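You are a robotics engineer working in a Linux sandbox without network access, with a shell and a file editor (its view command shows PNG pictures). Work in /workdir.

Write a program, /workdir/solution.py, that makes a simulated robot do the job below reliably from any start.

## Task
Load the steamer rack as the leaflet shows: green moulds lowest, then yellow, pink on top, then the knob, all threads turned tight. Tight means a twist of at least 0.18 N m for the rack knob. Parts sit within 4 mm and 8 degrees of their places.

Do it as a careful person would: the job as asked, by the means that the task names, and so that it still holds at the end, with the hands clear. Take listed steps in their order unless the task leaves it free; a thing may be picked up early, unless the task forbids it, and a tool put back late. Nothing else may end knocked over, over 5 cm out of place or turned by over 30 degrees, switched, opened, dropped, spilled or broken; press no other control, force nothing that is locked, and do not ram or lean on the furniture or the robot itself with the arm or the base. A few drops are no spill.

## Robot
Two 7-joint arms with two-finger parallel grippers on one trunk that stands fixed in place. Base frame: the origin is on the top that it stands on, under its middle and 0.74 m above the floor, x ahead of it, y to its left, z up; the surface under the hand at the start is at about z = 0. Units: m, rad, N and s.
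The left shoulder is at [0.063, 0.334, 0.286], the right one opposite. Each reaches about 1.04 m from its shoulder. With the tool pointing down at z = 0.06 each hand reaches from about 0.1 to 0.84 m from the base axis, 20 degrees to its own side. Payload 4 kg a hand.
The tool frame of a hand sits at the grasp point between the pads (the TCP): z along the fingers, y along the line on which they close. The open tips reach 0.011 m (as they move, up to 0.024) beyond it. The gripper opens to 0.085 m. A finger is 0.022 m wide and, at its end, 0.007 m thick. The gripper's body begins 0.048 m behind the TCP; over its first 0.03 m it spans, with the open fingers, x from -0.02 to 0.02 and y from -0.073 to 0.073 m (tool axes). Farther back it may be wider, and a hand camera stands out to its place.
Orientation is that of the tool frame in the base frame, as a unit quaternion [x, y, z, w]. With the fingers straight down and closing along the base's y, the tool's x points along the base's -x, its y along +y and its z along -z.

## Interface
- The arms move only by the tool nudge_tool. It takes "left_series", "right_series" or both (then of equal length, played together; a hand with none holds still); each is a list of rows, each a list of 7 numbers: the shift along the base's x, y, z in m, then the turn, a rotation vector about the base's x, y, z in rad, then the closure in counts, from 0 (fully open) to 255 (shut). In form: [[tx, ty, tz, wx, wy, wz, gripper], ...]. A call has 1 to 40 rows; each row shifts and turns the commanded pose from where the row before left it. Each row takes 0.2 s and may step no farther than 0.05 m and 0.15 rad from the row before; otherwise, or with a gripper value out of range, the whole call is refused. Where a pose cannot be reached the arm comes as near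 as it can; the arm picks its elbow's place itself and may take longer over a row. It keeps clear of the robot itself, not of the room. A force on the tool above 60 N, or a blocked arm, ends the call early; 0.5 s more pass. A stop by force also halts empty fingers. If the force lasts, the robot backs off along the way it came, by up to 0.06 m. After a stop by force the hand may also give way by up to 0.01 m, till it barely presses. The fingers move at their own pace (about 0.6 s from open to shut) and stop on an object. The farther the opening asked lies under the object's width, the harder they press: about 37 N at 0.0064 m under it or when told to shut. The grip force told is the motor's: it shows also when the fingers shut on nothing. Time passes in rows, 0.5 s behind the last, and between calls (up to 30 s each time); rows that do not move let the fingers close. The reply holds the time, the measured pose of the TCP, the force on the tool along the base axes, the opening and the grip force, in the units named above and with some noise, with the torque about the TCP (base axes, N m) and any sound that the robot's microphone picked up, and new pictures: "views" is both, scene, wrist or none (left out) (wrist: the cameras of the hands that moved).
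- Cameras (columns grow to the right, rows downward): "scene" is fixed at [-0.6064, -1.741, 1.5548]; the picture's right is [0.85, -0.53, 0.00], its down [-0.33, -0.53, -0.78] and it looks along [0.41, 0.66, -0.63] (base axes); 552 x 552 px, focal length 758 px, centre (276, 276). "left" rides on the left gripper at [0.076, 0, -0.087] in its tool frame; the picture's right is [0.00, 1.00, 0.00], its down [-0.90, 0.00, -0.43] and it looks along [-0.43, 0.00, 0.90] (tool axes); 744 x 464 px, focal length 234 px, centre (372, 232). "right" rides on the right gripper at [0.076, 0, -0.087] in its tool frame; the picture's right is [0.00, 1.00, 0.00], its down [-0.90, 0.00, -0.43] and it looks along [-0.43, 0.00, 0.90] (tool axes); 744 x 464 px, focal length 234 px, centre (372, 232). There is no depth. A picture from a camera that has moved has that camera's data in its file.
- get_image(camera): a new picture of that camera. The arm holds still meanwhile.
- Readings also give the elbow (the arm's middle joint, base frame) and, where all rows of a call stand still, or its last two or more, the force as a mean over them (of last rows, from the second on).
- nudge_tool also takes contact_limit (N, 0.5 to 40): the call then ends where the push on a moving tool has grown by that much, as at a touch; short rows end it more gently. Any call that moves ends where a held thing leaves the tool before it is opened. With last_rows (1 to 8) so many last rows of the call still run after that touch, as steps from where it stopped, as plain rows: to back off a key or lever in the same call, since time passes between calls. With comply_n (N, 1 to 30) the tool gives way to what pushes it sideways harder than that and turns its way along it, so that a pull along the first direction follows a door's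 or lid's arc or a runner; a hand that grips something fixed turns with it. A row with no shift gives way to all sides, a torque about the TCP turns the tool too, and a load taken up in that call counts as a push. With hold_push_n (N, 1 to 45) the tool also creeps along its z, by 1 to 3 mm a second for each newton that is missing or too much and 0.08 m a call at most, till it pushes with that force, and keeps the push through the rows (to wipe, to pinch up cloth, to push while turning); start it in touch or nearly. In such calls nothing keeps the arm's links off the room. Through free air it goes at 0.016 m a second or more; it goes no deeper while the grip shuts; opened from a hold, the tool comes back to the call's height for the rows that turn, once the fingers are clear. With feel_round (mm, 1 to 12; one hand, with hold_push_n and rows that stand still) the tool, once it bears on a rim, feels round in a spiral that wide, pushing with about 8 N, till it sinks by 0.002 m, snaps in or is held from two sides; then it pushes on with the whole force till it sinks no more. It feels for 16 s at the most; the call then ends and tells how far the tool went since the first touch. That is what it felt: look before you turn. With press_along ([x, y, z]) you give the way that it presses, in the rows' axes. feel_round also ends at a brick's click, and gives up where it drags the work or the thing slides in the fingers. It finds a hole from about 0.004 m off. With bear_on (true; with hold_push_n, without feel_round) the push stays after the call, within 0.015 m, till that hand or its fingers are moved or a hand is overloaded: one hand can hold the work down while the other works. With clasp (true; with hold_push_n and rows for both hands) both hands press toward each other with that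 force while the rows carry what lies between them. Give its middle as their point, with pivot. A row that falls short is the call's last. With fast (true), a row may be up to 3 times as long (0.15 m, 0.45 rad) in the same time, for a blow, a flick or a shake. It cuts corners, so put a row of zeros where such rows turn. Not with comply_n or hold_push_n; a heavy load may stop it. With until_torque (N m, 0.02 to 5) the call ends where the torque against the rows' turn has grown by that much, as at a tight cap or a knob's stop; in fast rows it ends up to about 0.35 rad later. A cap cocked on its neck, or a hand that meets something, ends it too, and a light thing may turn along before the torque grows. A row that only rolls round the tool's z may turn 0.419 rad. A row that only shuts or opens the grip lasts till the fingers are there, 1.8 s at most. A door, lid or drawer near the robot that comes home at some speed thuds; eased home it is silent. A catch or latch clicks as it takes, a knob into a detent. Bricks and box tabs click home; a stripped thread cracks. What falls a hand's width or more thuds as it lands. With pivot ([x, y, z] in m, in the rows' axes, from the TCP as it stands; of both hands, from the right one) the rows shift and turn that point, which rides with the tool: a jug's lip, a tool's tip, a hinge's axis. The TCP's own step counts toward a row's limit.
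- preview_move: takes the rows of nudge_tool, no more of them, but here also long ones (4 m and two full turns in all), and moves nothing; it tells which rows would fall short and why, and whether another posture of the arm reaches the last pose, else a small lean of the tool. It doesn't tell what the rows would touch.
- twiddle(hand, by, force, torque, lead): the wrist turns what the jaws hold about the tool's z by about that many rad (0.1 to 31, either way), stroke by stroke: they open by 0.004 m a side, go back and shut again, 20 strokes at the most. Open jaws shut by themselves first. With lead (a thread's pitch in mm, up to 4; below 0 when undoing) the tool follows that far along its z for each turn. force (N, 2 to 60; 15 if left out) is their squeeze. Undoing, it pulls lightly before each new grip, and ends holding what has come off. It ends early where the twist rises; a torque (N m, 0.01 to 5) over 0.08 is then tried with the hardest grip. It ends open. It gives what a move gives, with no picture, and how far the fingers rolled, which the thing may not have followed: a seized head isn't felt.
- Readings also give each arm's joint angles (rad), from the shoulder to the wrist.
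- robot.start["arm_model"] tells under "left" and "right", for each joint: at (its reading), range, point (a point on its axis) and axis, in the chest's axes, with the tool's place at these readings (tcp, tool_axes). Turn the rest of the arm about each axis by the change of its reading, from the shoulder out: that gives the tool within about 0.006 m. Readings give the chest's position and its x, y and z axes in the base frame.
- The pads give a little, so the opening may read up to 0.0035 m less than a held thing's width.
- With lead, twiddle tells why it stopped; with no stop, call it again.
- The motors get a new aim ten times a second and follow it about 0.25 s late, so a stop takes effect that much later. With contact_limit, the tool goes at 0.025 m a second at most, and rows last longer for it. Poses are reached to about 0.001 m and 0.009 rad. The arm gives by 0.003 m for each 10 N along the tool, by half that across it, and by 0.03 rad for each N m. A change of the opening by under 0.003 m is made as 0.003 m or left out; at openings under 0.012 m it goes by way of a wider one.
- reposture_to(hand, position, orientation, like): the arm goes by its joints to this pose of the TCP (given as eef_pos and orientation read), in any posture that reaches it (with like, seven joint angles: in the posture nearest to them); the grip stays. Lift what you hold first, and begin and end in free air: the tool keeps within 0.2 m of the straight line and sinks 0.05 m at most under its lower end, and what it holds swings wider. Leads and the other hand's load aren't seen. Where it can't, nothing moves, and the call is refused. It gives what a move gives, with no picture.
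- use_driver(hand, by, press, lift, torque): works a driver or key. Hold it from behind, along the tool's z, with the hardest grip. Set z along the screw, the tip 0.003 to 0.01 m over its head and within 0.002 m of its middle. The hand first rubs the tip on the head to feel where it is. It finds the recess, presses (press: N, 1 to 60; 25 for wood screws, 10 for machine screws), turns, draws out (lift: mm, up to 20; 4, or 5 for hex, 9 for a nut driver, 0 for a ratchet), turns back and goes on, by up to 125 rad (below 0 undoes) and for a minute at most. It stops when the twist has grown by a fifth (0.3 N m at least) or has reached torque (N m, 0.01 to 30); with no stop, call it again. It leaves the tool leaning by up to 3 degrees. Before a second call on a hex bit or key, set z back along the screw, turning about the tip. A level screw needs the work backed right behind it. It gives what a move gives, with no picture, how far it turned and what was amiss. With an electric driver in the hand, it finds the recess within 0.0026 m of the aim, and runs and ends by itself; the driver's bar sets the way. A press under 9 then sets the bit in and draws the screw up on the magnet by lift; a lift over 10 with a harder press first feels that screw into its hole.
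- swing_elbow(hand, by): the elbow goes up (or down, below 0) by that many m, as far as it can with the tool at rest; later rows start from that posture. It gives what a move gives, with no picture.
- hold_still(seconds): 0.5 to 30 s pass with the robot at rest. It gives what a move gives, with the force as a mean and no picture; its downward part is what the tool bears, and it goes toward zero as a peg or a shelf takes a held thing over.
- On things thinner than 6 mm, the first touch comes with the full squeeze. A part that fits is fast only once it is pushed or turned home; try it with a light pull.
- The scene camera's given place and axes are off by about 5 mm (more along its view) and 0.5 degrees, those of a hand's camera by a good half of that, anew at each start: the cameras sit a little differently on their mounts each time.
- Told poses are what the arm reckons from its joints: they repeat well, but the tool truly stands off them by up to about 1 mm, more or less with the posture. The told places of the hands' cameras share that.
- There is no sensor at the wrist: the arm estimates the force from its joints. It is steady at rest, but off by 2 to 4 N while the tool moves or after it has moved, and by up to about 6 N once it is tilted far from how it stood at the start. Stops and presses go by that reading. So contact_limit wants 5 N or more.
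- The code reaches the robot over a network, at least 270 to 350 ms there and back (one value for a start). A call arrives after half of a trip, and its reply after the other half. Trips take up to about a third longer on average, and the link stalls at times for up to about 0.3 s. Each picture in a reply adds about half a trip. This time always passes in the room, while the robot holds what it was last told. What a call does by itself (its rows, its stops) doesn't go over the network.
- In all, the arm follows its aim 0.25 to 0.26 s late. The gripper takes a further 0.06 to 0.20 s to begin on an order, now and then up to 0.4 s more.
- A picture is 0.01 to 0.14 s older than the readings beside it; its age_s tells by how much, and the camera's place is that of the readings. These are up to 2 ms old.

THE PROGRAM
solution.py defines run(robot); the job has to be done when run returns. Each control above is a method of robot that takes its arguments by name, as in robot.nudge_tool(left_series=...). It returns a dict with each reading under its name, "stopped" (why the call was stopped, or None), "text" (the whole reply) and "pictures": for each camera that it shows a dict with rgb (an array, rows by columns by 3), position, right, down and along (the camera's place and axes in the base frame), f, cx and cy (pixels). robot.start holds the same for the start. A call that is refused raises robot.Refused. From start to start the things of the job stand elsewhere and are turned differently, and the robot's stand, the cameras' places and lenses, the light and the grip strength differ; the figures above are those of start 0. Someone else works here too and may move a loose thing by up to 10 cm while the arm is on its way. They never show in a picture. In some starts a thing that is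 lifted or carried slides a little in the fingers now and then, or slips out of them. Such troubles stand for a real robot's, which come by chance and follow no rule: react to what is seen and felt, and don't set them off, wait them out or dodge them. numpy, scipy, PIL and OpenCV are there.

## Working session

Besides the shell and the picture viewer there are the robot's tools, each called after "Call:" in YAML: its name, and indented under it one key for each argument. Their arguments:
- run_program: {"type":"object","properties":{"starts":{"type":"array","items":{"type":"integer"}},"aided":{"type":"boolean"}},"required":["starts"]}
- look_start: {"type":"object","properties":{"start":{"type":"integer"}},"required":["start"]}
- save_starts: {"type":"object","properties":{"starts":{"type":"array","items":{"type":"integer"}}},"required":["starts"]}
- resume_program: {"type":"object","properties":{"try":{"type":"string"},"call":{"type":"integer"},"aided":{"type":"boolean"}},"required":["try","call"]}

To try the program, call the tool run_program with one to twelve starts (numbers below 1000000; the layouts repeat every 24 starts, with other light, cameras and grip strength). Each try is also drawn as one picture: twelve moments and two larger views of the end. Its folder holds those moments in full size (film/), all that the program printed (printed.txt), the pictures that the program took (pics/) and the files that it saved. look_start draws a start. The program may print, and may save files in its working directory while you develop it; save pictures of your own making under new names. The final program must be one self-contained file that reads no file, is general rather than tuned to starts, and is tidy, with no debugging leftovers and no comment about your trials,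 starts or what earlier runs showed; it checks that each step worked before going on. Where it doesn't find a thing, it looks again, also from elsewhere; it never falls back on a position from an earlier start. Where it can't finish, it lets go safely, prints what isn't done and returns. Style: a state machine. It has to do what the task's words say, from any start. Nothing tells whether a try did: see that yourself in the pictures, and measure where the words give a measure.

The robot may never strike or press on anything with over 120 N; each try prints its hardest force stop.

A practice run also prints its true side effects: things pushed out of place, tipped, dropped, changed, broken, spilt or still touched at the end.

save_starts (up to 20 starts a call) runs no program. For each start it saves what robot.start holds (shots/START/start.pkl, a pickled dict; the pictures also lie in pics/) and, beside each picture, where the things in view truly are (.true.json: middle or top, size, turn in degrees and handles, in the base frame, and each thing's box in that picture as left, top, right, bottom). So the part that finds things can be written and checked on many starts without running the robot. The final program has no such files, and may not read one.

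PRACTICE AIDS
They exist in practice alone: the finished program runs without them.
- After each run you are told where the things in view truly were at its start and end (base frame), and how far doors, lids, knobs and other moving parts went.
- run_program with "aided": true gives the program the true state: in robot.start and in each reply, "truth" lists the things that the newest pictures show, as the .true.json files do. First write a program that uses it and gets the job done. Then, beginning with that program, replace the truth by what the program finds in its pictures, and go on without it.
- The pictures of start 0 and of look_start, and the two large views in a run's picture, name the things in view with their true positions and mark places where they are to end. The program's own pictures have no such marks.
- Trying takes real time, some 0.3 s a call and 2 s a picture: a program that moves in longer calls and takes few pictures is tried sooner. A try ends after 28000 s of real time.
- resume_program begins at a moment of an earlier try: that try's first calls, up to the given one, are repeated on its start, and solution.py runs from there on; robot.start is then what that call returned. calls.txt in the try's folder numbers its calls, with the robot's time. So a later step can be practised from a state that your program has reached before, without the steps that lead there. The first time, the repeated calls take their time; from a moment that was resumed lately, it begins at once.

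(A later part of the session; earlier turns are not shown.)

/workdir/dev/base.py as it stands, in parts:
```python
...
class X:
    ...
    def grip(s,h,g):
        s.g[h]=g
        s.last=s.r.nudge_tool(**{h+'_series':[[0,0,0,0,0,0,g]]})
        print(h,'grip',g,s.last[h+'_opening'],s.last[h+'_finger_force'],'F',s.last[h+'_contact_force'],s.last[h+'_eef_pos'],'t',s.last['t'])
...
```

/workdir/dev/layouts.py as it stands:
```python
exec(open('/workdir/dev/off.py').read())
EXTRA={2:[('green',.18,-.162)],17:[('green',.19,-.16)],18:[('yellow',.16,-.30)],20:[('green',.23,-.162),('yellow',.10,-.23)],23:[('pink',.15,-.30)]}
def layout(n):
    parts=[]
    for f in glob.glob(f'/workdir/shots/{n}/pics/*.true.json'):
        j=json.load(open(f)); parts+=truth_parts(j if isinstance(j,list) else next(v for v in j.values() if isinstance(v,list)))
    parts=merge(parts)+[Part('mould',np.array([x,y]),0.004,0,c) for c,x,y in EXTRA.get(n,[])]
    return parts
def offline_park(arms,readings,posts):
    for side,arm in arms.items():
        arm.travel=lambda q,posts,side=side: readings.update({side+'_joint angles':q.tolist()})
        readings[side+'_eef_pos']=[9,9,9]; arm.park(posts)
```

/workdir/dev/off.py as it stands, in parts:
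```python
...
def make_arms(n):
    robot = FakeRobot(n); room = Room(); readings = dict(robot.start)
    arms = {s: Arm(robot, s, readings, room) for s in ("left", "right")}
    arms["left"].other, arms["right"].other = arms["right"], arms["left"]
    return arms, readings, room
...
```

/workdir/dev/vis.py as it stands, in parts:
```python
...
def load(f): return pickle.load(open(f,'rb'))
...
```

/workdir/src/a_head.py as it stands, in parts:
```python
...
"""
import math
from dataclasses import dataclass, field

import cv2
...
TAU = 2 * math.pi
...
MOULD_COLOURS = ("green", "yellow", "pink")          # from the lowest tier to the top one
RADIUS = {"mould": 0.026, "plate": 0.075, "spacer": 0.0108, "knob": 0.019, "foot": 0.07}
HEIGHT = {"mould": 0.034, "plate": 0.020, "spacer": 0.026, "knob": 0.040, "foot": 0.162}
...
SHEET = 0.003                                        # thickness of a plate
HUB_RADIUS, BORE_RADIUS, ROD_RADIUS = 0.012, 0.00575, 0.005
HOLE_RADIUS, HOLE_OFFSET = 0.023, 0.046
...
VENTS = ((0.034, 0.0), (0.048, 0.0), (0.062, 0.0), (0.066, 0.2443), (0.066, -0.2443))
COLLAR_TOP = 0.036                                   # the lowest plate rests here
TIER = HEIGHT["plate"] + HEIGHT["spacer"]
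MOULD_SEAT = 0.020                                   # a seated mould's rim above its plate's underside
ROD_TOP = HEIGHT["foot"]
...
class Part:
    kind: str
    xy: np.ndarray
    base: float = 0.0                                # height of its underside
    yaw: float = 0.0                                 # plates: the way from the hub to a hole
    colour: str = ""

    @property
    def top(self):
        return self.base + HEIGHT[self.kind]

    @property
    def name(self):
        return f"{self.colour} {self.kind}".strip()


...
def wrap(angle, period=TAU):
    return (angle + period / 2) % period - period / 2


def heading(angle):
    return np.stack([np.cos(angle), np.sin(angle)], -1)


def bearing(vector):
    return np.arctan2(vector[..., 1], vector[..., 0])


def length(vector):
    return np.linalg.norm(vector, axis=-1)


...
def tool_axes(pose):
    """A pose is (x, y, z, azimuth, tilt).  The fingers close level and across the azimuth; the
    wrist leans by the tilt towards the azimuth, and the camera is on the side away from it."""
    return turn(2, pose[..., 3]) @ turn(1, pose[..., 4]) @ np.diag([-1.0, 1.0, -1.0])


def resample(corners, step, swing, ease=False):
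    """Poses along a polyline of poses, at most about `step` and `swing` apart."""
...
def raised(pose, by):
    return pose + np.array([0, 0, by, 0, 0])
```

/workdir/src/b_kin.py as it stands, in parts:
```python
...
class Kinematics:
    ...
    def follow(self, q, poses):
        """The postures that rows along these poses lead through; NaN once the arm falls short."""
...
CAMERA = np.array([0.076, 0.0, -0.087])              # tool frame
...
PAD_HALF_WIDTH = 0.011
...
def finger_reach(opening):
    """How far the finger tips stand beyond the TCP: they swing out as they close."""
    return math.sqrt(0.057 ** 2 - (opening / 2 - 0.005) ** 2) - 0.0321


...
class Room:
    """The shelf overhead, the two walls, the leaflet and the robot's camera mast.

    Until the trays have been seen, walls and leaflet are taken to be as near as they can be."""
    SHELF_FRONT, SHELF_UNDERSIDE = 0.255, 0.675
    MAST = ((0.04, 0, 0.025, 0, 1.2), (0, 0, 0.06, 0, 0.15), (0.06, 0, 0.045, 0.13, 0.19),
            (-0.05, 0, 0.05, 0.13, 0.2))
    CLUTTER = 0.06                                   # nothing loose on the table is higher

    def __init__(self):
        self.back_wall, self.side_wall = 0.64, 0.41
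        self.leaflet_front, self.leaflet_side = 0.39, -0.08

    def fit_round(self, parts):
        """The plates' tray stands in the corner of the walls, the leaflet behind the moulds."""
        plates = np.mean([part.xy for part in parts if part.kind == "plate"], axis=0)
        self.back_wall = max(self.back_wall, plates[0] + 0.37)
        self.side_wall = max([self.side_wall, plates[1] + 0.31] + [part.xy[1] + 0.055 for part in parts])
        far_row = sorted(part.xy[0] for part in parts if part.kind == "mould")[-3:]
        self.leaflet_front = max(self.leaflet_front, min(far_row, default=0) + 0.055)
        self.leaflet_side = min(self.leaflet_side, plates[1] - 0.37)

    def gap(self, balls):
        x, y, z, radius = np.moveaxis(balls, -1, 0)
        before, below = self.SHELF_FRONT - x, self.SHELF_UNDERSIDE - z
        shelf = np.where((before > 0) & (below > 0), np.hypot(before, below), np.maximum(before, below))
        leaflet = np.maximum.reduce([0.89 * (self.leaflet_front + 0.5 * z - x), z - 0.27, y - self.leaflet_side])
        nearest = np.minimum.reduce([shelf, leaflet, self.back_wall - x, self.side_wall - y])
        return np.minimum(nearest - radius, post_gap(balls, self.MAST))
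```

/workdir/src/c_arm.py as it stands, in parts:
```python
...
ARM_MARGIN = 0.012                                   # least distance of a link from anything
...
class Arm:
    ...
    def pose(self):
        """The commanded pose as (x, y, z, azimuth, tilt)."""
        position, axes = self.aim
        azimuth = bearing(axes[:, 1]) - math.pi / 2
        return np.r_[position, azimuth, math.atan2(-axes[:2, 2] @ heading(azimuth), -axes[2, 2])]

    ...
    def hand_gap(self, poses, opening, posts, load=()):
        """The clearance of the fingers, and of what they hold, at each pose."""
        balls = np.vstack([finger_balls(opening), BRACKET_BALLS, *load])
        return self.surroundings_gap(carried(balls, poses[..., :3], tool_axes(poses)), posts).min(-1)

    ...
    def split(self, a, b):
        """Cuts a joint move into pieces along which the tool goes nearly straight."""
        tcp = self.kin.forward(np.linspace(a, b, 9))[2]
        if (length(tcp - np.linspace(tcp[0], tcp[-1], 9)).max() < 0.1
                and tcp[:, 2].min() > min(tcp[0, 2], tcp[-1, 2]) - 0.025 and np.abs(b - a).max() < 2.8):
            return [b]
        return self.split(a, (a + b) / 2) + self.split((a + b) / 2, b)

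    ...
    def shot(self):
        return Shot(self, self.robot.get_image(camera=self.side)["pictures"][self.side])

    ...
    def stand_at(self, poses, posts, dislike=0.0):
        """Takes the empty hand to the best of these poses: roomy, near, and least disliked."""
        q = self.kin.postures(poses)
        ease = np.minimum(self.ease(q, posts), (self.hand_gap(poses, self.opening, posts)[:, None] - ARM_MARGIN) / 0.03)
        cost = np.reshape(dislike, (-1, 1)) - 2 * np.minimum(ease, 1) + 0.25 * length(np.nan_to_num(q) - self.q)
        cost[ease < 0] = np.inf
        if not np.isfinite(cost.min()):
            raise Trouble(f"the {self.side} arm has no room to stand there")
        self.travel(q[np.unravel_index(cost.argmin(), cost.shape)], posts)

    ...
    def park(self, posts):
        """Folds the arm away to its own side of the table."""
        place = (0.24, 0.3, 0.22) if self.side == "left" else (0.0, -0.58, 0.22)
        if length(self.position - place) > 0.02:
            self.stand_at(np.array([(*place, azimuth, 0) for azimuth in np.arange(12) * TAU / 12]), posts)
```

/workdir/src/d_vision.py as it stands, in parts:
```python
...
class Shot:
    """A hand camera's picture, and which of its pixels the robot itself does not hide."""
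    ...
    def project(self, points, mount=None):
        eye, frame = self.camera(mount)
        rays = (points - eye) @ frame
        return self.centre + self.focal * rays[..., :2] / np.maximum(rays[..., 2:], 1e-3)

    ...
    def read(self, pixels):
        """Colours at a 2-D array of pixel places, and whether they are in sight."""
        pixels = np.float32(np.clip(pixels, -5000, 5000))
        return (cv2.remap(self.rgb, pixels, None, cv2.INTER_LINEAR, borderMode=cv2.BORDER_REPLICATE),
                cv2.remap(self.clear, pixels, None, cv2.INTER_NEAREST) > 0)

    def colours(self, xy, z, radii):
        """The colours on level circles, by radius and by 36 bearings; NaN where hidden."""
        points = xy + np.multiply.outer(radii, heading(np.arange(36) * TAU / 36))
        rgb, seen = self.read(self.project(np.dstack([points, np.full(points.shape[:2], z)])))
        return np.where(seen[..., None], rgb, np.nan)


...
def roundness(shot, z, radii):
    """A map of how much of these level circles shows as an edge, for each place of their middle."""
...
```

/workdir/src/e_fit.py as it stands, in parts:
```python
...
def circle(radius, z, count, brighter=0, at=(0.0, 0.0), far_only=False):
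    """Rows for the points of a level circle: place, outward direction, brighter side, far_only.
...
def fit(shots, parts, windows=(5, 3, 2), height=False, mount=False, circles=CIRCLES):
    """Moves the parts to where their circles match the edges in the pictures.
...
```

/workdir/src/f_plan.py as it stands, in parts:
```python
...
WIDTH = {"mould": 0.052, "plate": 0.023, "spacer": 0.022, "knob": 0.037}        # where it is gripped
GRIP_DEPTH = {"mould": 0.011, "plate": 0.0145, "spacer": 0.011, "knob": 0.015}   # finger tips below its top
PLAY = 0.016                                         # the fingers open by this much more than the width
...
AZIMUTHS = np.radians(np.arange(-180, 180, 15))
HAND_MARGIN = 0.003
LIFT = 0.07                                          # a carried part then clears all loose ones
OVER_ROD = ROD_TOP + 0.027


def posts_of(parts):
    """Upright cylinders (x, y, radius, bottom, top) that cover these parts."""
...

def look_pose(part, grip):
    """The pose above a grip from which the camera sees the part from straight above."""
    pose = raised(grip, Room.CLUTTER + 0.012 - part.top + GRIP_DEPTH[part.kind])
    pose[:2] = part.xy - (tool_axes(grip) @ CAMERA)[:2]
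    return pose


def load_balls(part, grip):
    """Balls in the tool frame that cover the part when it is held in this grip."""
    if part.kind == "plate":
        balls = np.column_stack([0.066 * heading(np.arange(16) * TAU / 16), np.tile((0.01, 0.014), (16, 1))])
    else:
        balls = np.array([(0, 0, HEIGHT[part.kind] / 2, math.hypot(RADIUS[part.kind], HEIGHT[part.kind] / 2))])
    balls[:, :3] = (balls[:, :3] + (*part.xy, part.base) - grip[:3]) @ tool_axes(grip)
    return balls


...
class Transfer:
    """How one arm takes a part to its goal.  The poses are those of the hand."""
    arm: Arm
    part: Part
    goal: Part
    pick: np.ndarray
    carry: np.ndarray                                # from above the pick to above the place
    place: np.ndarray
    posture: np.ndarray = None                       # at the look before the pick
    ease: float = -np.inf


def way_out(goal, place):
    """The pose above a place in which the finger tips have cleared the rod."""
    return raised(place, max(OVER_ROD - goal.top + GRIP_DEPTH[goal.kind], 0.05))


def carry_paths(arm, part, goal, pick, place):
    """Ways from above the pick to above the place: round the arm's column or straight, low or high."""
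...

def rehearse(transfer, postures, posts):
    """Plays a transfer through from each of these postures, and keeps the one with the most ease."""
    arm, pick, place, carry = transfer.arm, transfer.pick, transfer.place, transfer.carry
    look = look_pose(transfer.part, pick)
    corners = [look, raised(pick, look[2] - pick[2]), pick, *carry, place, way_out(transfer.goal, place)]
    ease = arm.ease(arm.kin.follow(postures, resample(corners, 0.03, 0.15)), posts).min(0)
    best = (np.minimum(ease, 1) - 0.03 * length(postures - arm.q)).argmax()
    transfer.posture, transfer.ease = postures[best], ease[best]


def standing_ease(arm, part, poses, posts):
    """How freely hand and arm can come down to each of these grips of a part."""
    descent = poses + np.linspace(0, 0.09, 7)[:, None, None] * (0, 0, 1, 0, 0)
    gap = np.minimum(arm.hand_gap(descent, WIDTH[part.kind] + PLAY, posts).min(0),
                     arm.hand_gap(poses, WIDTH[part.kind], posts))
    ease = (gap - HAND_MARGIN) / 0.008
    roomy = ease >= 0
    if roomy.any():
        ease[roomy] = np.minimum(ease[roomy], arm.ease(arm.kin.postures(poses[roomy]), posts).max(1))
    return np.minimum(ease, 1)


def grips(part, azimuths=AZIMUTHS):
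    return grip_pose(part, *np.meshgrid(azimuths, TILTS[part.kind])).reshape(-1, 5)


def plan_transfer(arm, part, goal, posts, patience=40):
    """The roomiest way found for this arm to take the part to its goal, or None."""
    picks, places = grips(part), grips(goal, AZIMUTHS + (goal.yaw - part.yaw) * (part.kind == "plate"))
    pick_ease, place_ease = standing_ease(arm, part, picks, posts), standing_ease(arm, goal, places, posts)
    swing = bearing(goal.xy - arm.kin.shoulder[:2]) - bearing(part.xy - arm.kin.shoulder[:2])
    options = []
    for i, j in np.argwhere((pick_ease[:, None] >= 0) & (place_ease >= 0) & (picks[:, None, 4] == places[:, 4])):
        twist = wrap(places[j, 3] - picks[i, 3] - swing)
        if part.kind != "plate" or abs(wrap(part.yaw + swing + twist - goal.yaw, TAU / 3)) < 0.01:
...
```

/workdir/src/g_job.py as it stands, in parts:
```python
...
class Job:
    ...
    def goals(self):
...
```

View /workdir/pics/z.png

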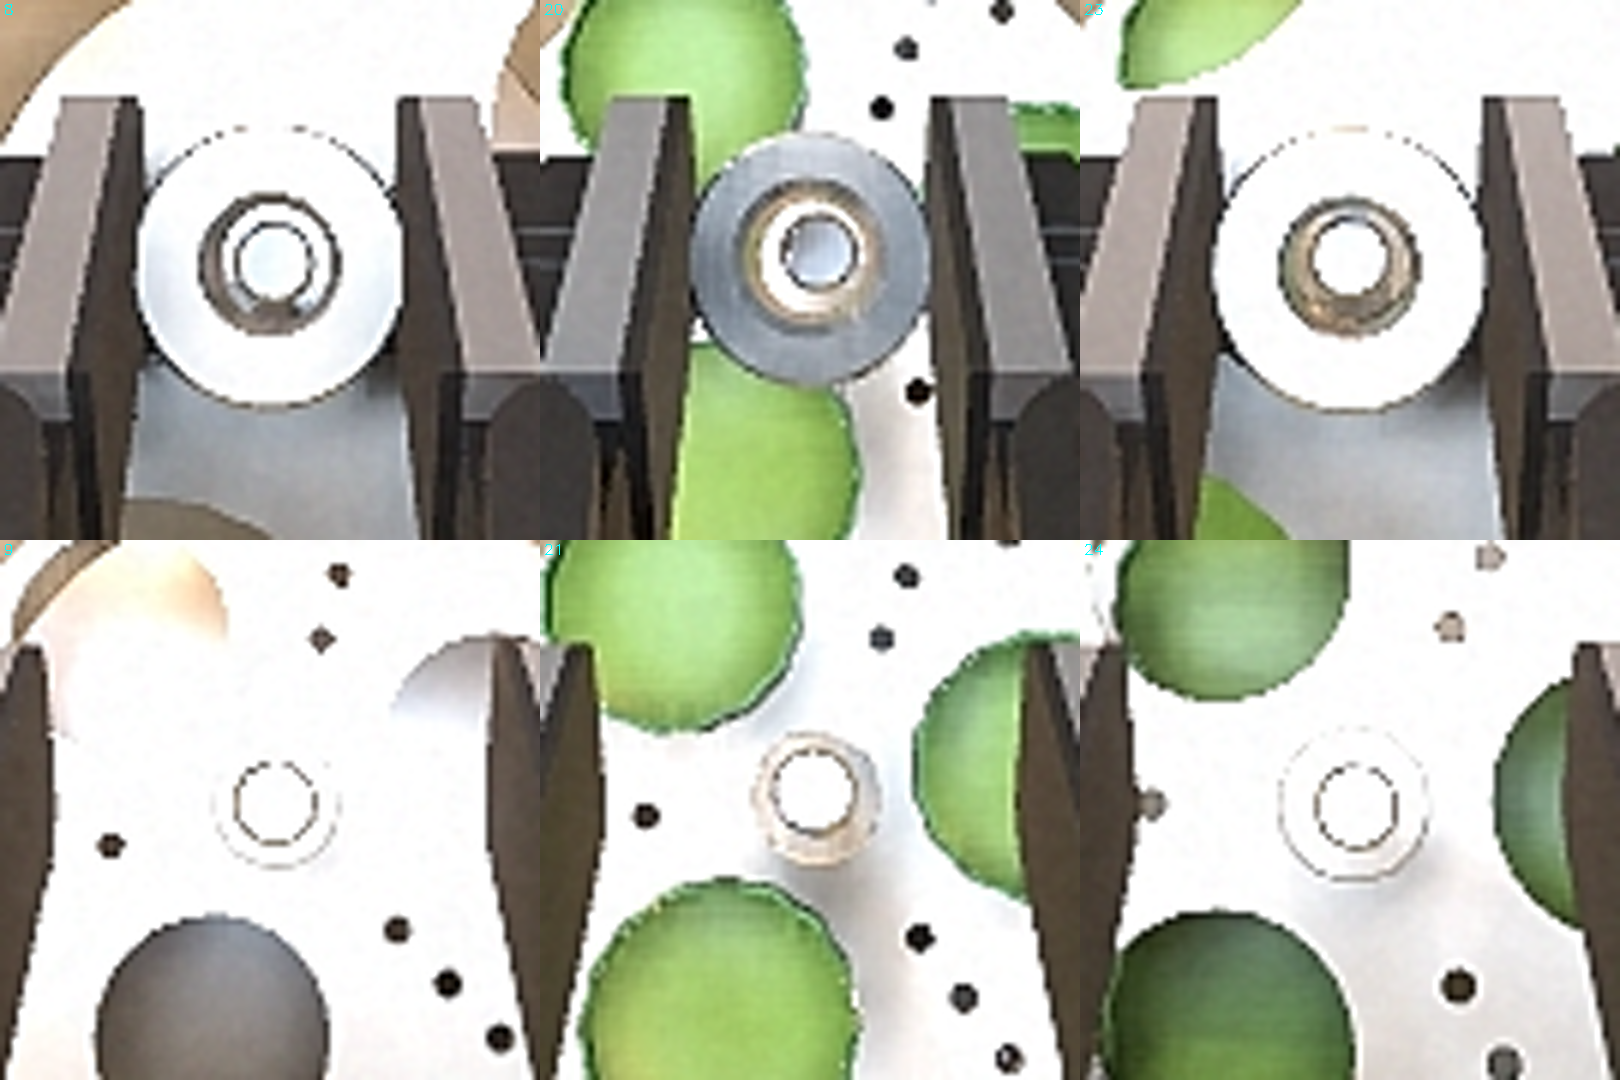

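```bash
cd /workdir; python - <<'E'
s=open('src/a_head.py').read()
s=s.replace("COLLAR_TOP = 0.036 ","COLLAR_TOP = 0.034 ").replace("MOULD_SEAT = 0.020 ","MOULD_SEAT = 0.019 ").replace('"spacer": 0.0108','"spacer": 0.011')
s=s.replace('''    colour: str = ""

''','''    colour: str = ""
    views: list = field(default_factory=list)        # pictures taken since it has stood there

''')
open('src/a_head.py','w').write(s)
s=open('src/f_plan.py').read()
s=s.replace('''    ease: float = -np.inf
''','''    merit: float = -np.inf
''')
old=s[s.index('def rehearse'):s.index('def standing_ease')]
new='''def rehearse(transfer, postures, posts):
    """Plays a transfer through from each of these postures, and keeps the roomiest and nearest."""
    arm, pick, place, carry = transfer.arm, transfer.pick, transfer.place, transfer.carry
    look = look_pose(transfer.part, pick)
    corners = [look, raised(pick, look[2] - pick[2]), pick, *carry, place, way_out(transfer.goal, place)]
    if transfer.goal.kind == "knob":
        corners.insert(-2, look_pose(transfer.goal, carry[-1], carry[-1, 2]))
        corners.insert(-2, carry[-1])
    ease = arm.ease(arm.kin.follow(postures, resample(corners, 0.03, 0.15)), posts).min(0)
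    merit = np.where(ease >= 0, np.minimum(ease, AMPLE) - TRAVEL_COST * length(postures - arm.q), -np.inf)
    transfer.posture, transfer.merit = postures[merit.argmax()], merit.max()


'''
s=s.replace(old,new)
old=s[s.index('def look_pose'):s.index('def load_balls')]
new='''def look_pose(part, grip, z=None):
    """The pose with this grip's slant from which the camera sees the part from straight above."""
    z = grip[2] + Room.CLUTTER + 0.012 - part.top + GRIP_DEPTH[part.kind] if z is None else z
    return np.r_[part.xy - (tool_axes(grip) @ CAMERA)[:2], z, grip[3:]]


'''
s=s.replace(old,new)
s=s.replace('''HAND_MARGIN = 0.003
''','''HAND_MARGIN = 0.003
AMPLE = 0.7                                          # more ease than this is no better
TRAVEL_COST = 0.06                                   # ease worth giving up for a rad less of travel
''')
s=s.replace("    return np.minimum(ease, 1)\n","    return np.minimum(ease, AMPLE)\n")
old=s[s.index('def plan_transfer'):]
new='''def grip_pairs(arm, part, goal, posts):
    """Pairs of a pick and a place that each have room, with the most that the pair can be worth."""
    picks, places = grips(part), grips(goal, AZIMUTHS + (goal.yaw - part.yaw) * (part.kind == "plate"))
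    pick_ease, place_ease = standing_ease(arm, part, picks, posts), standing_ease(arm, goal, places, posts)
    swing = bearing(goal.xy - arm.kin.shoulder[:2]) - bearing(part.xy - arm.kin.shoulder[:2])
    pairs = []
    for i in np.flatnonzero(pick_ease >= 0):
        look = look_pose(part, picks[i])
        postures = arm.kin.postures(look[None])[0]
        postures = postures[arm.ease(postures, posts) >= 0]
        if len(postures) == 0 or arm.hand_gap(look, WIDTH[part.kind] + PLAY, posts) < ARM_MARGIN:
            continue
        travel = TRAVEL_COST * length(postures - arm.q).min()
        for j in np.flatnonzero((place_ease >= 0) & (places[:, 4] == picks[i, 4])):
            twist = wrap(places[j, 3] - picks[i, 3] - swing)
            if part.kind == "plate" and abs(wrap(part.yaw + swing + twist - goal.yaw, TAU / 3)) > 0.01:
                continue
            for extra in (twist, twist - math.copysign(TAU, twist)):
                cost = 0.1 * abs(extra) + 0.3 * picks[i, 4] + AMPLE - min(pick_ease[i], place_ease[j])
                place = np.r_[places[j, :3], picks[i, 3] + swing + extra, places[j, 4]]
                pairs.append((AMPLE - cost - travel, cost, (i, len(picks) + j), picks[i], place, postures))
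    return pairs


def plan_transfer(arm, part, goal, posts, patience):
    """The best way found for this arm to take the part to its goal, or None."""
    pairs, tried, best = grip_pairs(arm, part, goal, posts), Counter(), None
    while pairs and patience > 0:
        index = max(range(len(pairs)), key=lambda k: pairs[k][0] - 0.04 * sum(tried[end] for end in pairs[k][2]))
        hope, cost, ends, pick, place, postures = pairs.pop(index)
        if best and hope < best.merit + 0.15:
            break
        tried.update(ends)
        patience -= 0.5
        for rank, carry in enumerate(carry_paths(arm, part, goal, pick, place)):
            gaps = arm.hand_gap(resample(carry, 0.012, 0.1), WIDTH[part.kind], posts, [load_balls(part, pick)])
            if gaps.min() < 2 * HAND_MARGIN:
                continue
            transfer = Transfer(arm, part, goal, pick, carry, place)
            rehearse(transfer, postures, posts)
            transfer.merit -= cost + 0.03 * rank
            patience -= 3 if best else 1
            if transfer.merit > (best.merit if best else -np.inf):
                best = transfer
            if np.isfinite(transfer.merit):
                break
    return best


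def holes(plate):
    return plate.xy + HOLE_OFFSET * heading(plate.yaw + np.arange(3) * TAU / 3)


def seated_mould(plate, xy, colour):
    return Part("mould", xy, plate.base + MOULD_SEAT - HEIGHT["mould"], colour=colour)


def handiest_yaw(arm, foot, posts):
    """The turn of the plates in which this arm gets at all holes best; as drawn, if that will do."""
    def merit(yaw):
        plate = Part("plate", foot.xy, COLLAR_TOP, yaw)
        moulds = [seated_mould(plate, xy, "") for xy in holes(plate)]
        return min(standing_ease(arm, mould, grips(mould), posts).max() for mould in moulds) - 0.3 * abs(yaw)
    return max(np.radians([0, 20, -20, 40, -40, 60]), key=merit)


'''
s=s.replace(old,new)
open('src/f_plan.py','w').write(s)
s=open('src/a_head.py').read()
s=s.replace("import math\n","import math\nfrom collections import Counter\n").replace("import dataclass, field","import dataclass, field, replace")
open('src/a_head.py','w').write(s)
s=open('src/c_arm.py').read()
s=s.replace("- 2 * np.minimum(ease, 1) + 0.25 * length(np.nan_to_num(q) - self.q)","- 2 * np.minimum(ease, 0.6) + 0.5 * length(np.nan_to_num(q) - self.q)")
s=s.replace("self.stand_at(np.array([(*place, azimuth, 0) for azimuth in np.arange(12) * TAU / 12]), posts)","self.stand_at(np.array([(*place, azimuth, tilt) for azimuth in np.arange(12) * TAU / 12\n                                    for tilt in (0, 0.25)]), posts)")
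open('src/c_arm.py','w').write(s)
E
cat > dev/t_plan.py <<'E'
exec(open('/workdir/dev/layouts.py').read())
for n in map(int,sys.argv[1:]):
    arms,readings,room=make_arms(n); parts=layout(n); room.fit_round(parts); offline_park(arms,readings,posts_of(parts))
    foot=[p for p in parts if p.kind=='foot'][0]; t0=time.time(); line=[]
    def do(cands,goals,sides):
        T=None
        for patience in (25,150):
          for side in sides:
            for p in cands:
                for g in goals:
                    t=plan_transfer(arms[side],p,g,posts_of([o for o in parts if o is not p]),patience)
                    if t and (not T or t.merit>T.merit): T=t
                if T: break
            if T: break
          if T: break
        if T: p,g=T.part,T.goal
        parts.remove(p); parts.append(g); loose.remove(p); goals.remove(g)
        line.append(f"{p.kind[0]}{T.arm.side[0].upper()}{'!' if patience>25 else ''}{T.merit:.1f}/{math.degrees(T.pick[4]):.0f}" if T else f"{p.kind[0]}FAIL({p.xy[0]:.2f},{p.xy[1]:.2f})")
    loose=[p for p in parts if p is not foot]
    yaw=handiest_yaw(arms['right'],foot,posts_of(parts))
    for tier,col in enumerate(MOULD_COLOURS):
        z=COLLAR_TOP+tier*TIER; pl=Part('plate',foot.xy,z,yaw)
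        do([p for p in loose if p.kind=='plate'],[pl],['left','right'])
        G=[seated_mould(pl,xy,col) for xy in holes(pl)]
        for h in range(3):
            do(sorted([p for p in loose if p.colour==col],key=lambda p:length(p.xy-(.06,-.33))),G,['right','left'])
        if tier<2: do([p for p in loose if p.kind=='spacer'],[Part('spacer',foot.xy,z+.02)],['left','right'])
    do([p for p in loose if p.kind=='knob'],[Part('knob',foot.xy,z+.02)],['left','right'])
    print(n,f'{time.time()-t0:.0f}s y{math.degrees(yaw):.0f}',' '.join(line),flush=True)
E
export OMP_NUM_THREADS=1 OPENBLAS_NUM_THREADS=1; (python dev/t_plan.py 0 1 2 3 4 5 > /tmp/a.txt 2>&1 & python dev/t_plan.py 6 7 12 17 9 13 > /tmp/b.txt 2>&1; wait); cat /tmp/a.txt /tmp/b.txt
```

```text
0 35s y20 pL-0.1/38 mR0.2/40 mR-0.2/20 mR-0.4/50 sL-0.8/38 pL-0.8/38 mR-0.1/50 mR-0.1/20 mR-0.3/10 sL-0.7/38 pFAIL(0.26,0.22) mR0.3/30 mR0.3/10 mR0.4/10 kL0.4/0
1 34s y20 pL-0.8/38 mR-0.0/40 mR-0.6/50 mL-0.8/40 sR-0.2/38 pL-0.0/38 mR0.3/30 mR-0.6/50 mL-0.6/30 sL!-0.8/38 pL-0.4/38 mR-0.4/50 mR-0.1/40 mL0.4/20 kL0.5/0
2 61s y20 pL-0.2/38 mR0.2/40 mR-0.6/50 mL-0.0/10 sFAIL(0.35,0.51) pL!-0.6/38 mR-0.3/40 mR-0.1/10 mL0.2/10 sFAIL(0.23,0.49) pFAIL(0.21,0.37) mR0.4/40 mR0.4/20 mL0.3/30 kL0.4/0
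3 26s y0 pL-0.7/38 mR0.2/30 mR0.0/50 mR-0.5/10 sL-0.7/38 pL-0.2/38 mR0.2/40 mR0.2/10 mR-0.3/10 sL-0.2/38 pL-0.4/38 mR0.3/20 mR0.3/10 mR0.4/10 kL-0.1/0
4 33s y0 pL-0.5/38 mR-0.4/40 mR-0.3/20 mR-0.7/50 sR-0.1/38 pL-0.5/38 mR-0.1/40 mR-0.2/10 mR0.2/10 sL!-0.4/38 pL!-0.5/38 mR0.2/40 mR0.4/10 mR0.3/10 kFAIL(0.42,-0.13)
5 25s y0 pL-0.0/38 mR0.3/20 mR0.3/10 mR0.4/10 sL-0.6/38 pL-0.2/38 mR-0.1/50 mR0.3/10 mR0.4/10 sL-0.7/38 pL-0.4/38 mR-0.2/50 mR0.4/10 mR0.4/10 kL0.6/0
6 54s y0 pL-0.4/38 mR0.3/30 mR-0.5/20 mR-0.8/10 sFAIL(0.35,0.48) pL-0.7/38 mR0.4/20 mR0.2/10 mFAIL(-0.02,-0.25) sL!-0.9/38 pFAIL(0.21,0.37) mR-0.4/50 mR0.3/40 mR0.4/20 kL0.2/0
7 34s y0 pL-0.0/38 mR0.3/30 mR0.4/10 mR0.3/10 sL-0.4/38 pL-0.2/38 mR0.2/30 mR0.4/10 mR0.4/10 sL!-0.8/38 pL-0.4/38 mR0.3/20 mR0.5/10 mR0.4/10 kL0.6/0
12 32s y0 pL0.1/38 mR0.4/10 mR0.4/10 mR0.3/10 sL-0.8/38 pL-0.6/38 mR-0.2/50 mR0.5/10 mR0.4/10 sL-0.9/38 pFAIL(0.31,0.37) mR0.3/50 mR0.5/10 mR0.4/10 kL0.6/0
17 42s y20 pL0.0/38 mR-0.2/30 mR-0.2/50 mR-0.3/10 sR-0.3/38 pL!-0.3/38 mR0.2/40 mR0.4/10 mR-0.0/10 sL!-0.8/38 pFAIL(0.21,0.37) mR-0.8/40 mR0.3/30 mR0.2/10 kL0.6/0
9 30s y0 pL-0.1/38 mR0.1/20 mR0.1/20 mR-0.3/10 sL-0.9/38 pL-0.6/38 mR0.4/10 mR0.3/10 mR0.2/10 sL-0.9/38 pL-0.6/38 mR0.2/30 mR0.3/10 mR0.4/10 kL0.2/0
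13 34s y0 pL-0.2/38 mR0.3/30 mR0.4/10 mR0.3/10 sR-0.1/38 pL-0.4/38 mR0.1/50 mR0.5/10 mR0.4/10 sL!-0.6/38 pL-0.7/38 mR0.2/40 mR0.5/10 mR0.4/10 kL0.5/0
```

```bash
cd /workdir; cat > src/f_plan.py <<'E'
# ---------------------------------------------------------------------------- planning a transfer

WIDTH = {"mould": 0.052, "plate": 0.0235, "spacer": 0.022, "knob": 0.037}        # where it is gripped
GRIP_DEPTH = {"mould": 0.011, "plate": 0.0145, "spacer": 0.011, "knob": 0.015}    # finger tips below its top
PLAY = 0.016                                         # the fingers open by this much more than the width
ANY_TILT = np.radians([10, 20, 30, 40, 50])
THREADING_TILT = np.radians([38])                    # the camera then looks down the bore, at the rod
RACK_TILTS = {"mould": ANY_TILT, "plate": THREADING_TILT, "spacer": THREADING_TILT, "knob": np.zeros(1)}
AZIMUTHS = np.radians(np.arange(-180, 180, 15))
HAND_MARGIN = 0.003
AMPLE = 0.7                                          # more ease than this is no better
TRAVEL_COST = 0.06                                   # ease worth giving up for a rad less of travel
LIFT = 0.07                                          # a carried part then clears all loose ones
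OVER_ROD = ROD_TOP + 0.025


def posts_of(parts):
    """Upright cylinders (x, y, radius, bottom, top) that cover these parts."""
    posts = []
    for part in parts:
        if part.kind == "foot":
            posts.append((*part.xy, ROD_RADIUS, 0, ROD_TOP))
        elif part.kind == "plate":
            posts += [(*part.xy, HUB_RADIUS, 0, part.top), (*part.xy, RADIUS["plate"], -1, part.base - 0.005)]
        else:
            posts.append((*part.xy, RADIUS[part.kind], 0, part.top))
    return posts


def holes(plate):
    return plate.xy + HOLE_OFFSET * heading(plate.yaw + np.arange(3) * TAU / 3)


def seated_mould(plate, xy, colour):
    return Part("mould", xy, plate.base + MOULD_SEAT - HEIGHT["mould"], colour=colour)


def grip_pose(part, azimuth, tilt):
    """The pose in which the pads bear on the top of this part's side."""
    azimuth, tilt = np.broadcast_arrays(azimuth, tilt)
    tip, depth = finger_reach(WIDTH[part.kind]), GRIP_DEPTH[part.kind]
    back = tip * np.sin(tilt) - np.minimum(2 / 3 * depth * np.tan(tilt), PAD_HALF_WIDTH * np.cos(tilt))
    z = part.top - depth + tip * np.cos(tilt) + PAD_HALF_WIDTH * np.sin(tilt)
    return np.concatenate([part.xy + back[..., None] * heading(azimuth), np.stack([z, azimuth, tilt], -1)], -1)


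def grips(part, azimuths, tilts):
    return grip_pose(part, *np.meshgrid(azimuths, tilts)).reshape(-1, 5)


def sighting_pose(xy, pose):
    """This pose, moved sideways till the camera is straight above a place."""
    return np.r_[xy - (tool_axes(pose) @ CAMERA)[:2], pose[2:]]


def look_pose(part, grip):
    """Where the hand stops to look at a part before it takes it in this grip."""
    return sighting_pose(part.xy, raised(grip, 0.05))


def way_out(goal, place):
    """The pose above a place in which the finger tips are clear again."""
    return raised(place, max((OVER_ROD if goal.racked else 0) - goal.top + GRIP_DEPTH[goal.kind], 0.06))


def covering_balls(part):
    if part.kind == "plate":
        balls = np.column_stack([0.066 * heading(np.arange(16) * TAU / 16), np.tile((0.01, 0.014), (16, 1))])
    else:
        balls = np.array([(0, 0, HEIGHT[part.kind] / 2, math.hypot(RADIUS[part.kind], HEIGHT[part.kind] / 2))])
    return balls + (*part.xy, part.base, 0)


def load_balls(part, grip):
    """Balls in the tool frame that cover the part when it is held in this grip."""
    balls = covering_balls(part)
    balls[:, :3] = (balls[:, :3] - grip[:3]) @ tool_axes(grip)
    return balls


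@dataclass
class Transfer:
    """How one arm takes a part to its goal.  The poses are those of the hand."""
    arm: Arm
    part: Part
    goal: Part
    pick: np.ndarray
    carry: np.ndarray                                # from above the pick to above the place
    place: np.ndarray
    posture: np.ndarray = None                       # at the look before the pick
    merit: float = -np.inf


def carry_paths(arm, part, goal, pick, place):
    """Ways from above the pick to above the place: round the arm's column or straight, low or high."""
    share = np.linspace(0, 1, 9)[:, None]
    ends = np.array([pick[:2], place[:2]]) - arm.kin.shoulder[:2]
    angle, radius = (values[0] + share * (values[1] - values[0]) for values in (bearing(ends), length(ends)))
    tracks = [arm.kin.shoulder[:2] + (radius + bulge * np.sin(math.pi * share)) * heading(angle[:, 0])
              for bulge in (0, 0.08)] + [pick[:2] + share * (place[:2] - pick[:2])]
    low = OVER_ROD if goal.racked and goal.kind != "mould" else max(LIFT, goal.top + 0.027)
    for top, risen_at in ((low, 0.625), (max(low, OVER_ROD), 0.375), (max(low, OVER_ROD), 0)):
        base = np.interp(share[:, 0], (0, risen_at), (LIFT, top)) if risen_at else top
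        for track in tracks:
            path = pick + share * (place - pick)
            path[:, :2], path[:, 2] = track, pick[2] + base - part.base
            yield path


def rehearse(transfer, postures, posts):
    """Plays a transfer through from each of these postures, and keeps the roomiest and nearest."""
    arm, pick, place, carry = transfer.arm, transfer.pick, transfer.place, transfer.carry
    look = look_pose(transfer.part, pick)
    sighting = [sighting_pose(transfer.goal.xy, carry[-1]), carry[-1]] if transfer.goal.kind == "knob" else []
    corners = [look, raised(pick, look[2] - pick[2]), pick, *carry, *sighting, place, way_out(transfer.goal, place)]
    ease = arm.ease(arm.kin.follow(postures, resample(corners, 0.03, 0.15)), posts).min(0)
    merit = np.where(ease >= 0, np.minimum(ease, AMPLE) - TRAVEL_COST * length(postures - arm.q), -np.inf)
    transfer.posture, transfer.merit = postures[merit.argmax()], merit.max()


def standing_ease(arm, part, poses, posts):
    """How freely hand and arm can come down to each of these grips of a part."""
    descent = poses + np.linspace(0, 0.09, 7)[:, None, None] * (0, 0, 1, 0, 0)
    gap = np.minimum(arm.hand_gap(descent, WIDTH[part.kind] + PLAY, posts).min(0),
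                     arm.hand_gap(poses, WIDTH[part.kind], posts))
    ease = (gap - HAND_MARGIN) / 0.008
    roomy = ease >= 0
    if roomy.any():
        ease[roomy] = np.minimum(ease[roomy], arm.ease(arm.kin.postures(poses[roomy]), posts).max(1))
    return np.minimum(ease, AMPLE)


def grip_pairs(arm, part, goal, posts):
    """Pairs of a pick and a place that each have room, with the most that the pair can be worth."""
    tilts = RACK_TILTS[part.kind] if goal.racked else ANY_TILT
    keyed = part.kind == "plate"                     # the other parts may be turned at will
    picks, places = grips(part, AZIMUTHS, tilts), grips(goal, AZIMUTHS + (goal.yaw - part.yaw) * keyed, tilts)
    pick_ease, place_ease = standing_ease(arm, part, picks, posts), standing_ease(arm, goal, places, posts)
    swing = bearing(goal.xy - arm.kin.shoulder[:2]) - bearing(part.xy - arm.kin.shoulder[:2])
    pairs = []
    for i in np.flatnonzero(pick_ease >= 0):
        look = look_pose(part, picks[i])
        postures = arm.kin.postures(look[None])[0]
        postures = postures[arm.ease(postures, posts) >= 0]
        if len(postures) == 0 or arm.hand_gap(look, WIDTH[part.kind] + PLAY, posts) < ARM_MARGIN:
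            continue
        travel = TRAVEL_COST * length(postures - arm.q).min()
        for j in np.flatnonzero((place_ease >= 0) & (places[:, 4] == picks[i, 4])):
            twist = wrap(places[j, 3] - picks[i, 3] - swing)
            if keyed and abs(wrap(part.yaw + swing + twist - goal.yaw, TAU / 3)) > 0.01:
                continue
            for extra in (twist, twist - math.copysign(TAU, twist)):
                cost = 0.1 * abs(extra) + 0.3 * picks[i, 4] + AMPLE - min(pick_ease[i], place_ease[j])
                place = np.r_[places[j, :3], picks[i, 3] + swing + extra, places[j, 4]]
                pairs.append((AMPLE - cost - travel, cost, (i, len(picks) + j), picks[i], place, postures))
    return pairs


def plan_transfer(arm, part, goal, posts, patience):
    """The best way found for this arm to take the part to its goal, or None."""
    pairs, tried, best = grip_pairs(arm, part, goal, posts), Counter(), None
    while pairs and patience > 0:
        index = max(range(len(pairs)), key=lambda k: pairs[k][0] - 0.06 * sum(tried[end] for end in pairs[k][2]))
        hope, cost, ends, pick, place, postures = pairs.pop(index)
        if best and hope < best.merit + 0.15:
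            break
        tried.update(ends)
        patience -= 4 if best else 1
        rehearsed = 0
        for rank, carry in enumerate(carry_paths(arm, part, goal, pick, place)):
            gaps = arm.hand_gap(resample(carry, 0.012, 0.1), WIDTH[part.kind], posts, [load_balls(part, pick)])
            if gaps.min() > 2 * HAND_MARGIN:
                transfer = Transfer(arm, part, goal, pick, carry, place)
                rehearse(transfer, postures, posts)
                transfer.merit -= cost + 0.02 * rank
                rehearsed += 1
                if transfer.merit > (best.merit if best else -np.inf):
                    best = transfer
                if np.isfinite(transfer.merit) or rehearsed == 3:
                    break
    return best


def handiest_yaw(arm, foot, posts):
    """The turn of the plates in which this arm gets at all holes best; as drawn, if that will do."""
    def merit(yaw):
        plate = Part("plate", foot.xy, COLLAR_TOP, yaw)
        moulds = [seated_mould(plate, xy, "") for xy in holes(plate)]
        return min(standing_ease(arm, mould, grips(mould, AZIMUTHS, ANY_TILT), posts).max()
                   for mould in moulds) - 0.3 * abs(yaw)
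    return max(np.radians([0, 20, -20, 40, -40, 60]), key=merit)


E
python - <<'E'
s=open('/workdir/src/a_head.py').read()
s=s.replace('''    @property
    def name(self):''','''    @property
    def racked(self):
        """Whether it is up on the rack, and not on the table or a tray."""
        return self.base > 0.012

    @property
    def name(self):''')
open('/workdir/src/a_head.py','w').write(s)
s=open('/workdir/src/b_kin.py').read()
s=s.replace("    SHELF_FRONT, SHELF_UNDERSIDE = 0.255, 0.675\n","    SHELF_UNDERSIDE = 0.675\n")
s=s.replace("        self.back_wall, self.side_wall = 0.64, 0.41\n","        self.shelf_front, self.back_wall, self.side_wall = 0.255, 0.64, 0.41\n")
s=s.replace("        self.back_wall = max(self.back_wall, plates[0] + 0.37)\n","        self.shelf_front = max(self.shelf_front, plates[0])\n        self.back_wall = max(self.back_wall, plates[0] + 0.37)\n")
s=s.replace("self.SHELF_FRONT - x","self.shelf_front - x")
open('/workdir/src/b_kin.py','w').write(s)
E
cat > dev/t_plan.py <<'E'
exec(open('/workdir/dev/layouts.py').read())
for n in map(int,sys.argv[1:]):
    arms,readings,room=make_arms(n); parts=layout(n); room.fit_round(parts); offline_park(arms,readings,posts_of(parts))
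    foot=[p for p in parts if p.kind=='foot'][0]; t0=time.time(); line=[]; vac=[]
    def direct(cands,goals,sides,patience,without=None):
        for side in sides:
            for p in cands:
                T=[plan_transfer(arms[side],p,g,posts_of([o for o in parts if o is not (without or p)]),patience) for g in goals]
                if any(T): return max(filter(None,T),key=lambda t:t.merit)
    def do(cands,goals,sides):
        tag=''; T=direct(cands,goals,sides,15); p=cands[0]; g=goals[0]
        if not T:
            for p in cands:
                for v in sorted([v for v in vac if RADIUS[v.kind]>=RADIUS[p.kind]],key=lambda v:length(v.xy-(.33,.1 if p.kind!='mould' else -.2)))[:4]:
                    stop=replace(p,xy=v.xy,base=v.base)
                    T2=direct([stop],goals,sides,15,p)
                    T=T2 and direct([p],[stop],sides,25)
                    if T: break
                if T: tag='~'+T.arm.side[0].upper(); T=replace(T2,part=p); break
        if not T: T=direct(cands,goals,sides,100); tag='!'
        if T: p,g=T.part,T.goal
        parts.remove(p); parts.append(g); loose.remove(p); goals.remove(g); vac.append(p)
        line.append(f"{p.kind[0]}{T.arm.side[0].upper()}{tag}{T.merit:.1f}/{math.degrees(T.pick[4]):.0f}" if T else f"{p.kind[0]}FAIL({p.xy[0]:.2f},{p.xy[1]:.2f})")
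    loose=[p for p in parts if p is not foot]
    yaw=handiest_yaw(arms['right'],foot,posts_of(parts))
    for tier,col in enumerate(MOULD_COLOURS):
        z=COLLAR_TOP+tier*TIER; pl=Part('plate',foot.xy,z,yaw)
        do(sorted([p for p in loose if p.kind=='plate'],key=lambda p:length(p.xy-foot.xy)),[pl],['left','right'])
        G=[seated_mould(pl,xy,col) for xy in holes(pl)]
        for h in range(3):
            do(sorted([p for p in loose if p.colour==col],key=lambda p:length(p.xy-(.06,-.33))),G,['right','left'])
        if tier<2: do([p for p in loose if p.kind=='spacer'],[Part('spacer',foot.xy,z+.02)],['left','right'])
    do([p for p in loose if p.kind=='knob'],[Part('knob',foot.xy,z+.02)],['left','right'])
    print(n,f'{time.time()-t0:.0f}s y{math.degrees(yaw):.0f}',' '.join(line),flush=True)
E
export OMP_NUM_THREADS=1 OPENBLAS_NUM_THREADS=1; (python dev/t_plan.py 0 1 2 4 20 > /tmp/a.txt 2>&1 & python dev/t_plan.py 6 7 12 17 11 > /tmp/b.txt 2>&1; wait); cat /tmp/a.txt /tmp/b.txt
```

```text
0 19s y20 pL-0.0/38 mR0.2/40 mR-0.0/20 mR-0.4/50 sL-0.8/38 pL-0.4/38 mR-0.1/50 mR-0.1/20 mR-0.2/10 sL-0.5/38 pL-0.5/38 mR0.3/30 mR0.3/20 mR0.4/10 kL0.5/0
1 28s y20 pL0.0/38 mR0.0/40 mR-0.6/50 mL-0.7/40 sL-0.7/38 pL-0.0/38 mR0.3/30 mR-0.6/50 mL0.1/20 sL-0.7/38 pL-0.5/38 mR-0.3/40 mR0.3/20 mR-0.1/40 kL0.5/0
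2 43s y20 pL-0.1/38 mR0.0/30 mR-0.6/50 mR-0.6/10 sL~L-0.3/38 pL-0.9/38 mR-0.2/40 mR-0.1/10 mR0.4/10 sL~L-0.2/38 pL-0.6/38 mR0.4/40 mR0.5/10 mL0.1/30 kL0.4/0
4 21s y0 pL0.0/38 mR-0.3/40 mR-0.3/20 mR-0.7/50 sL-0.4/38 pL-0.1/38 mR-0.1/40 mR-0.1/30 mR0.3/10 sL-0.7/38 pL-0.5/38 mR0.2/40 mR0.4/10 mR0.3/10 kL~L0.1/0
20 22s y20 pL0.1/38 mR0.3/20 mR0.0/20 mR0.1/10 sL-0.6/38 pL-0.5/38 mR-0.2/50 mR0.5/10 mR0.3/10 sL-0.9/38 pL-0.2/38 mR0.3/30 mR0.4/20 mR0.5/10 kL0.6/0
6 36s y0 pL-0.1/38 mR0.3/30 mR-0.6/20 mR-0.8/10 sL~L-0.5/38 pL-0.3/38 mR0.4/20 mR0.5/10 mR~L0.1/10 sL~L-0.5/38 pL-0.6/38 mR-0.4/50 mR0.4/30 mR0.4/10 kL0.2/0
7 18s y0 pL0.2/38 mR0.3/30 mR0.5/10 mR0.3/10 sL-0.6/38 pL0.1/38 mR0.4/30 mR0.5/10 mR0.4/10 sL-0.2/38 pL-0.3/38 mR0.4/30 mR0.5/10 mR0.4/10 kL0.6/0
12 23s y0 pL0.1/38 mR0.4/10 mR0.4/10 mR0.3/10 sL-0.6/38 pL-0.1/38 mR-0.1/50 mR0.5/10 mR0.4/10 sL-0.7/38 pL-0.7/38 mR0.3/50 mR0.5/10 mR0.4/10 kL0.5/0
17 19s y20 pL0.1/38 mR-0.0/30 mR-0.2/50 mR0.1/10 sL-0.8/38 pL-0.7/38 mR0.2/40 mR0.4/10 mR0.1/10 sL-0.7/38 pL-0.3/38 mR-0.8/40 mR0.3/30 mR0.2/10 kL0.5/0
11 20s y0 pL0.0/38 mR-0.3/40 mR-0.2/20 mR-0.9/50 sL-0.5/38 pL-0.1/38 mR0.2/20 mR-0.1/20 mR0.1/10 sL-0.5/38 pL-0.4/38 mR0.2/40 mR0.4/10 mR0.5/20 kL0.5/0
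```

```bash
cd /workdir; cat >> src/e_fit.py <<'E'
def sight_plate(shot, plate, within):
    """Finds a plate at its known height near its known place; gives it as seen, or None."""
    grid, score = roundness(shot, plate.base + SHEET, (RADIUS["plate"],))
    score[length(grid - plate.xy) > within] = 0
    if score.max() < 0.3:
        return None
    seen = replace(plate, xy=grid[np.unravel_index(score.argmax(), score.shape)])
    fit([shot], [seen], (3, 2), circles={"plate": circle(RADIUS["plate"], SHEET, 90, -1)})

    def vents(yaw):
        places = [out * heading(yaw + TAU / 6 + k * TAU / 3 + by) for k in range(3) for out, by in VENTS]
        grey = np.array([shot.colours(seen.xy + place, seen.base + SHEET, (0.0005, 0.0045)).mean((1, 2)) for place in places])
        return np.nansum(np.clip(grey[:, 1] - grey[:, 0], -30, 30))

    seen.yaw = max(plate.yaw + np.radians(np.arange(-60, 60, 2)), key=vents)
    return seen if fit([shot], [seen], (3, 2))[0] > 0.35 else None


def sight_rod(shot, xy, within=0.0035):
    """The middle of the rod's tip, which shows from above as a disc in a thin ring; or None."""
    steps = np.arange(-within, within, 0.0001)
    places = np.dstack(np.meshgrid(xy[0] + steps, xy[1] + steps)).reshape(-1, 1, 2)
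    around = heading(np.arange(24) * TAU / 24)
    inner, outer = (shot.read(shot.project(np.dstack([places + radius * around, np.full((len(places), 24), ROD_TOP)])))[0].mean(-1)
                    for radius in (0.0032, 0.0047))
    contrast = np.tanh((inner - outer) / 25).mean(1)
    print("rod", contrast.max().round(2), contrast.min().round(2), (places[contrast.argmax(), 0] - xy) * 1000)
    return places[contrast.argmax(), 0] if contrast.max() > 0.55 else None


E
cat >> dev/off.py <<'E'
def load_shot(d, n):
    k = int(d.rstrip('/').split('start')[-1]); arms, readings, room = make_arms(k)
    v = pickle.load(open(f'{d}/s{n:03d}.pkl', 'rb')); readings.update(v['readings']); arm = arms[v['side']]; arm.mount = v['mount']
    v['rack'] = [Part(*a) for a in v['rack']]; v['loose'] = [Part(*a) for a in v['loose']]
    return Shot(arm, v['picture']), v
E
cat > /tmp/t.py <<'E'
exec(open('/workdir/dev/off.py').read())
for n in (8,9,20,21,23,24):
    s,v=load_shot('runs/009_start7',n); print(n,v['state'],end=' '); sight_rod(s,v['foot'])
for n in (9,11,12,14,15,17,18,20,21,24):
    s,v=load_shot('runs/009_start7',n); pl=[p for p in v['rack'] if p.kind=='plate'][-1]; pl.base-=0.002; pl.yaw=0.3
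    t=time.time(); r=sight_plate(s,pl,0.12); print(n,v['state'],r and ((r.xy-v['foot'])*1000,round(math.degrees(r.yaw),1),fit([s],[r],(2,),height=True),r.base),round(time.time()-t,2))
E
python /tmp/t.py
```

```text
8 seat rod 0.98 -0.35 [0.  0.8]
9 release rod 0.83 -0.24 [-0.2  1.1]
20 seat rod 0.58 -0.42 [-3.5 -2.7]
21 release rod 0.95 -0.31 [0.1 0.3]
23 seat rod 1.0 -0.41 [-0.3  0.8]
24 release rod 0.88 -0.22 [-0.4  0.7]
9 release (array([0.24, 0.68]), -1.0, array([0.748]), np.float64(0.033062979649850444)) 0.29
11 seat (array([ 0.18 , -0.427]), -0.9, array([0.755]), np.float64(0.034223375910557984)) 0.36
12 release (array([0.193, 0.011]), -0.9, array([0.791]), np.float64(0.034394244004422196)) 0.2
14 seat (array([-0.225, -0.146]), -0.8, array([0.677]), np.float64(0.0346133565446521)) 0.23
15 release (array([-1.117,  0.339]), -8.3, array([0.671]), np.float64(0.03435687988237904)) 0.21
17 seat (array([-1.211,  0.151]), -8.3, array([0.581]), np.float64(0.03407956460507118)) 0.21
18 release (array([-1.18 ,  0.245]), -8.3, array([0.611]), np.float64(0.03407232750688055)) 0.21
20 seat (array([-0.635,  0.72 ]), -8.4, array([0.584]), np.float64(0.03400202241505736)) 0.19
21 release (array([-0.493,  0.378]), -8.3, array([0.6]), np.float64(0.0338268649293279)) 0.18
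24 release (array([-0.38 ,  0.068]), -7.9, array([0.923]), np.float64(0.07979402419467317)) 0.22
```

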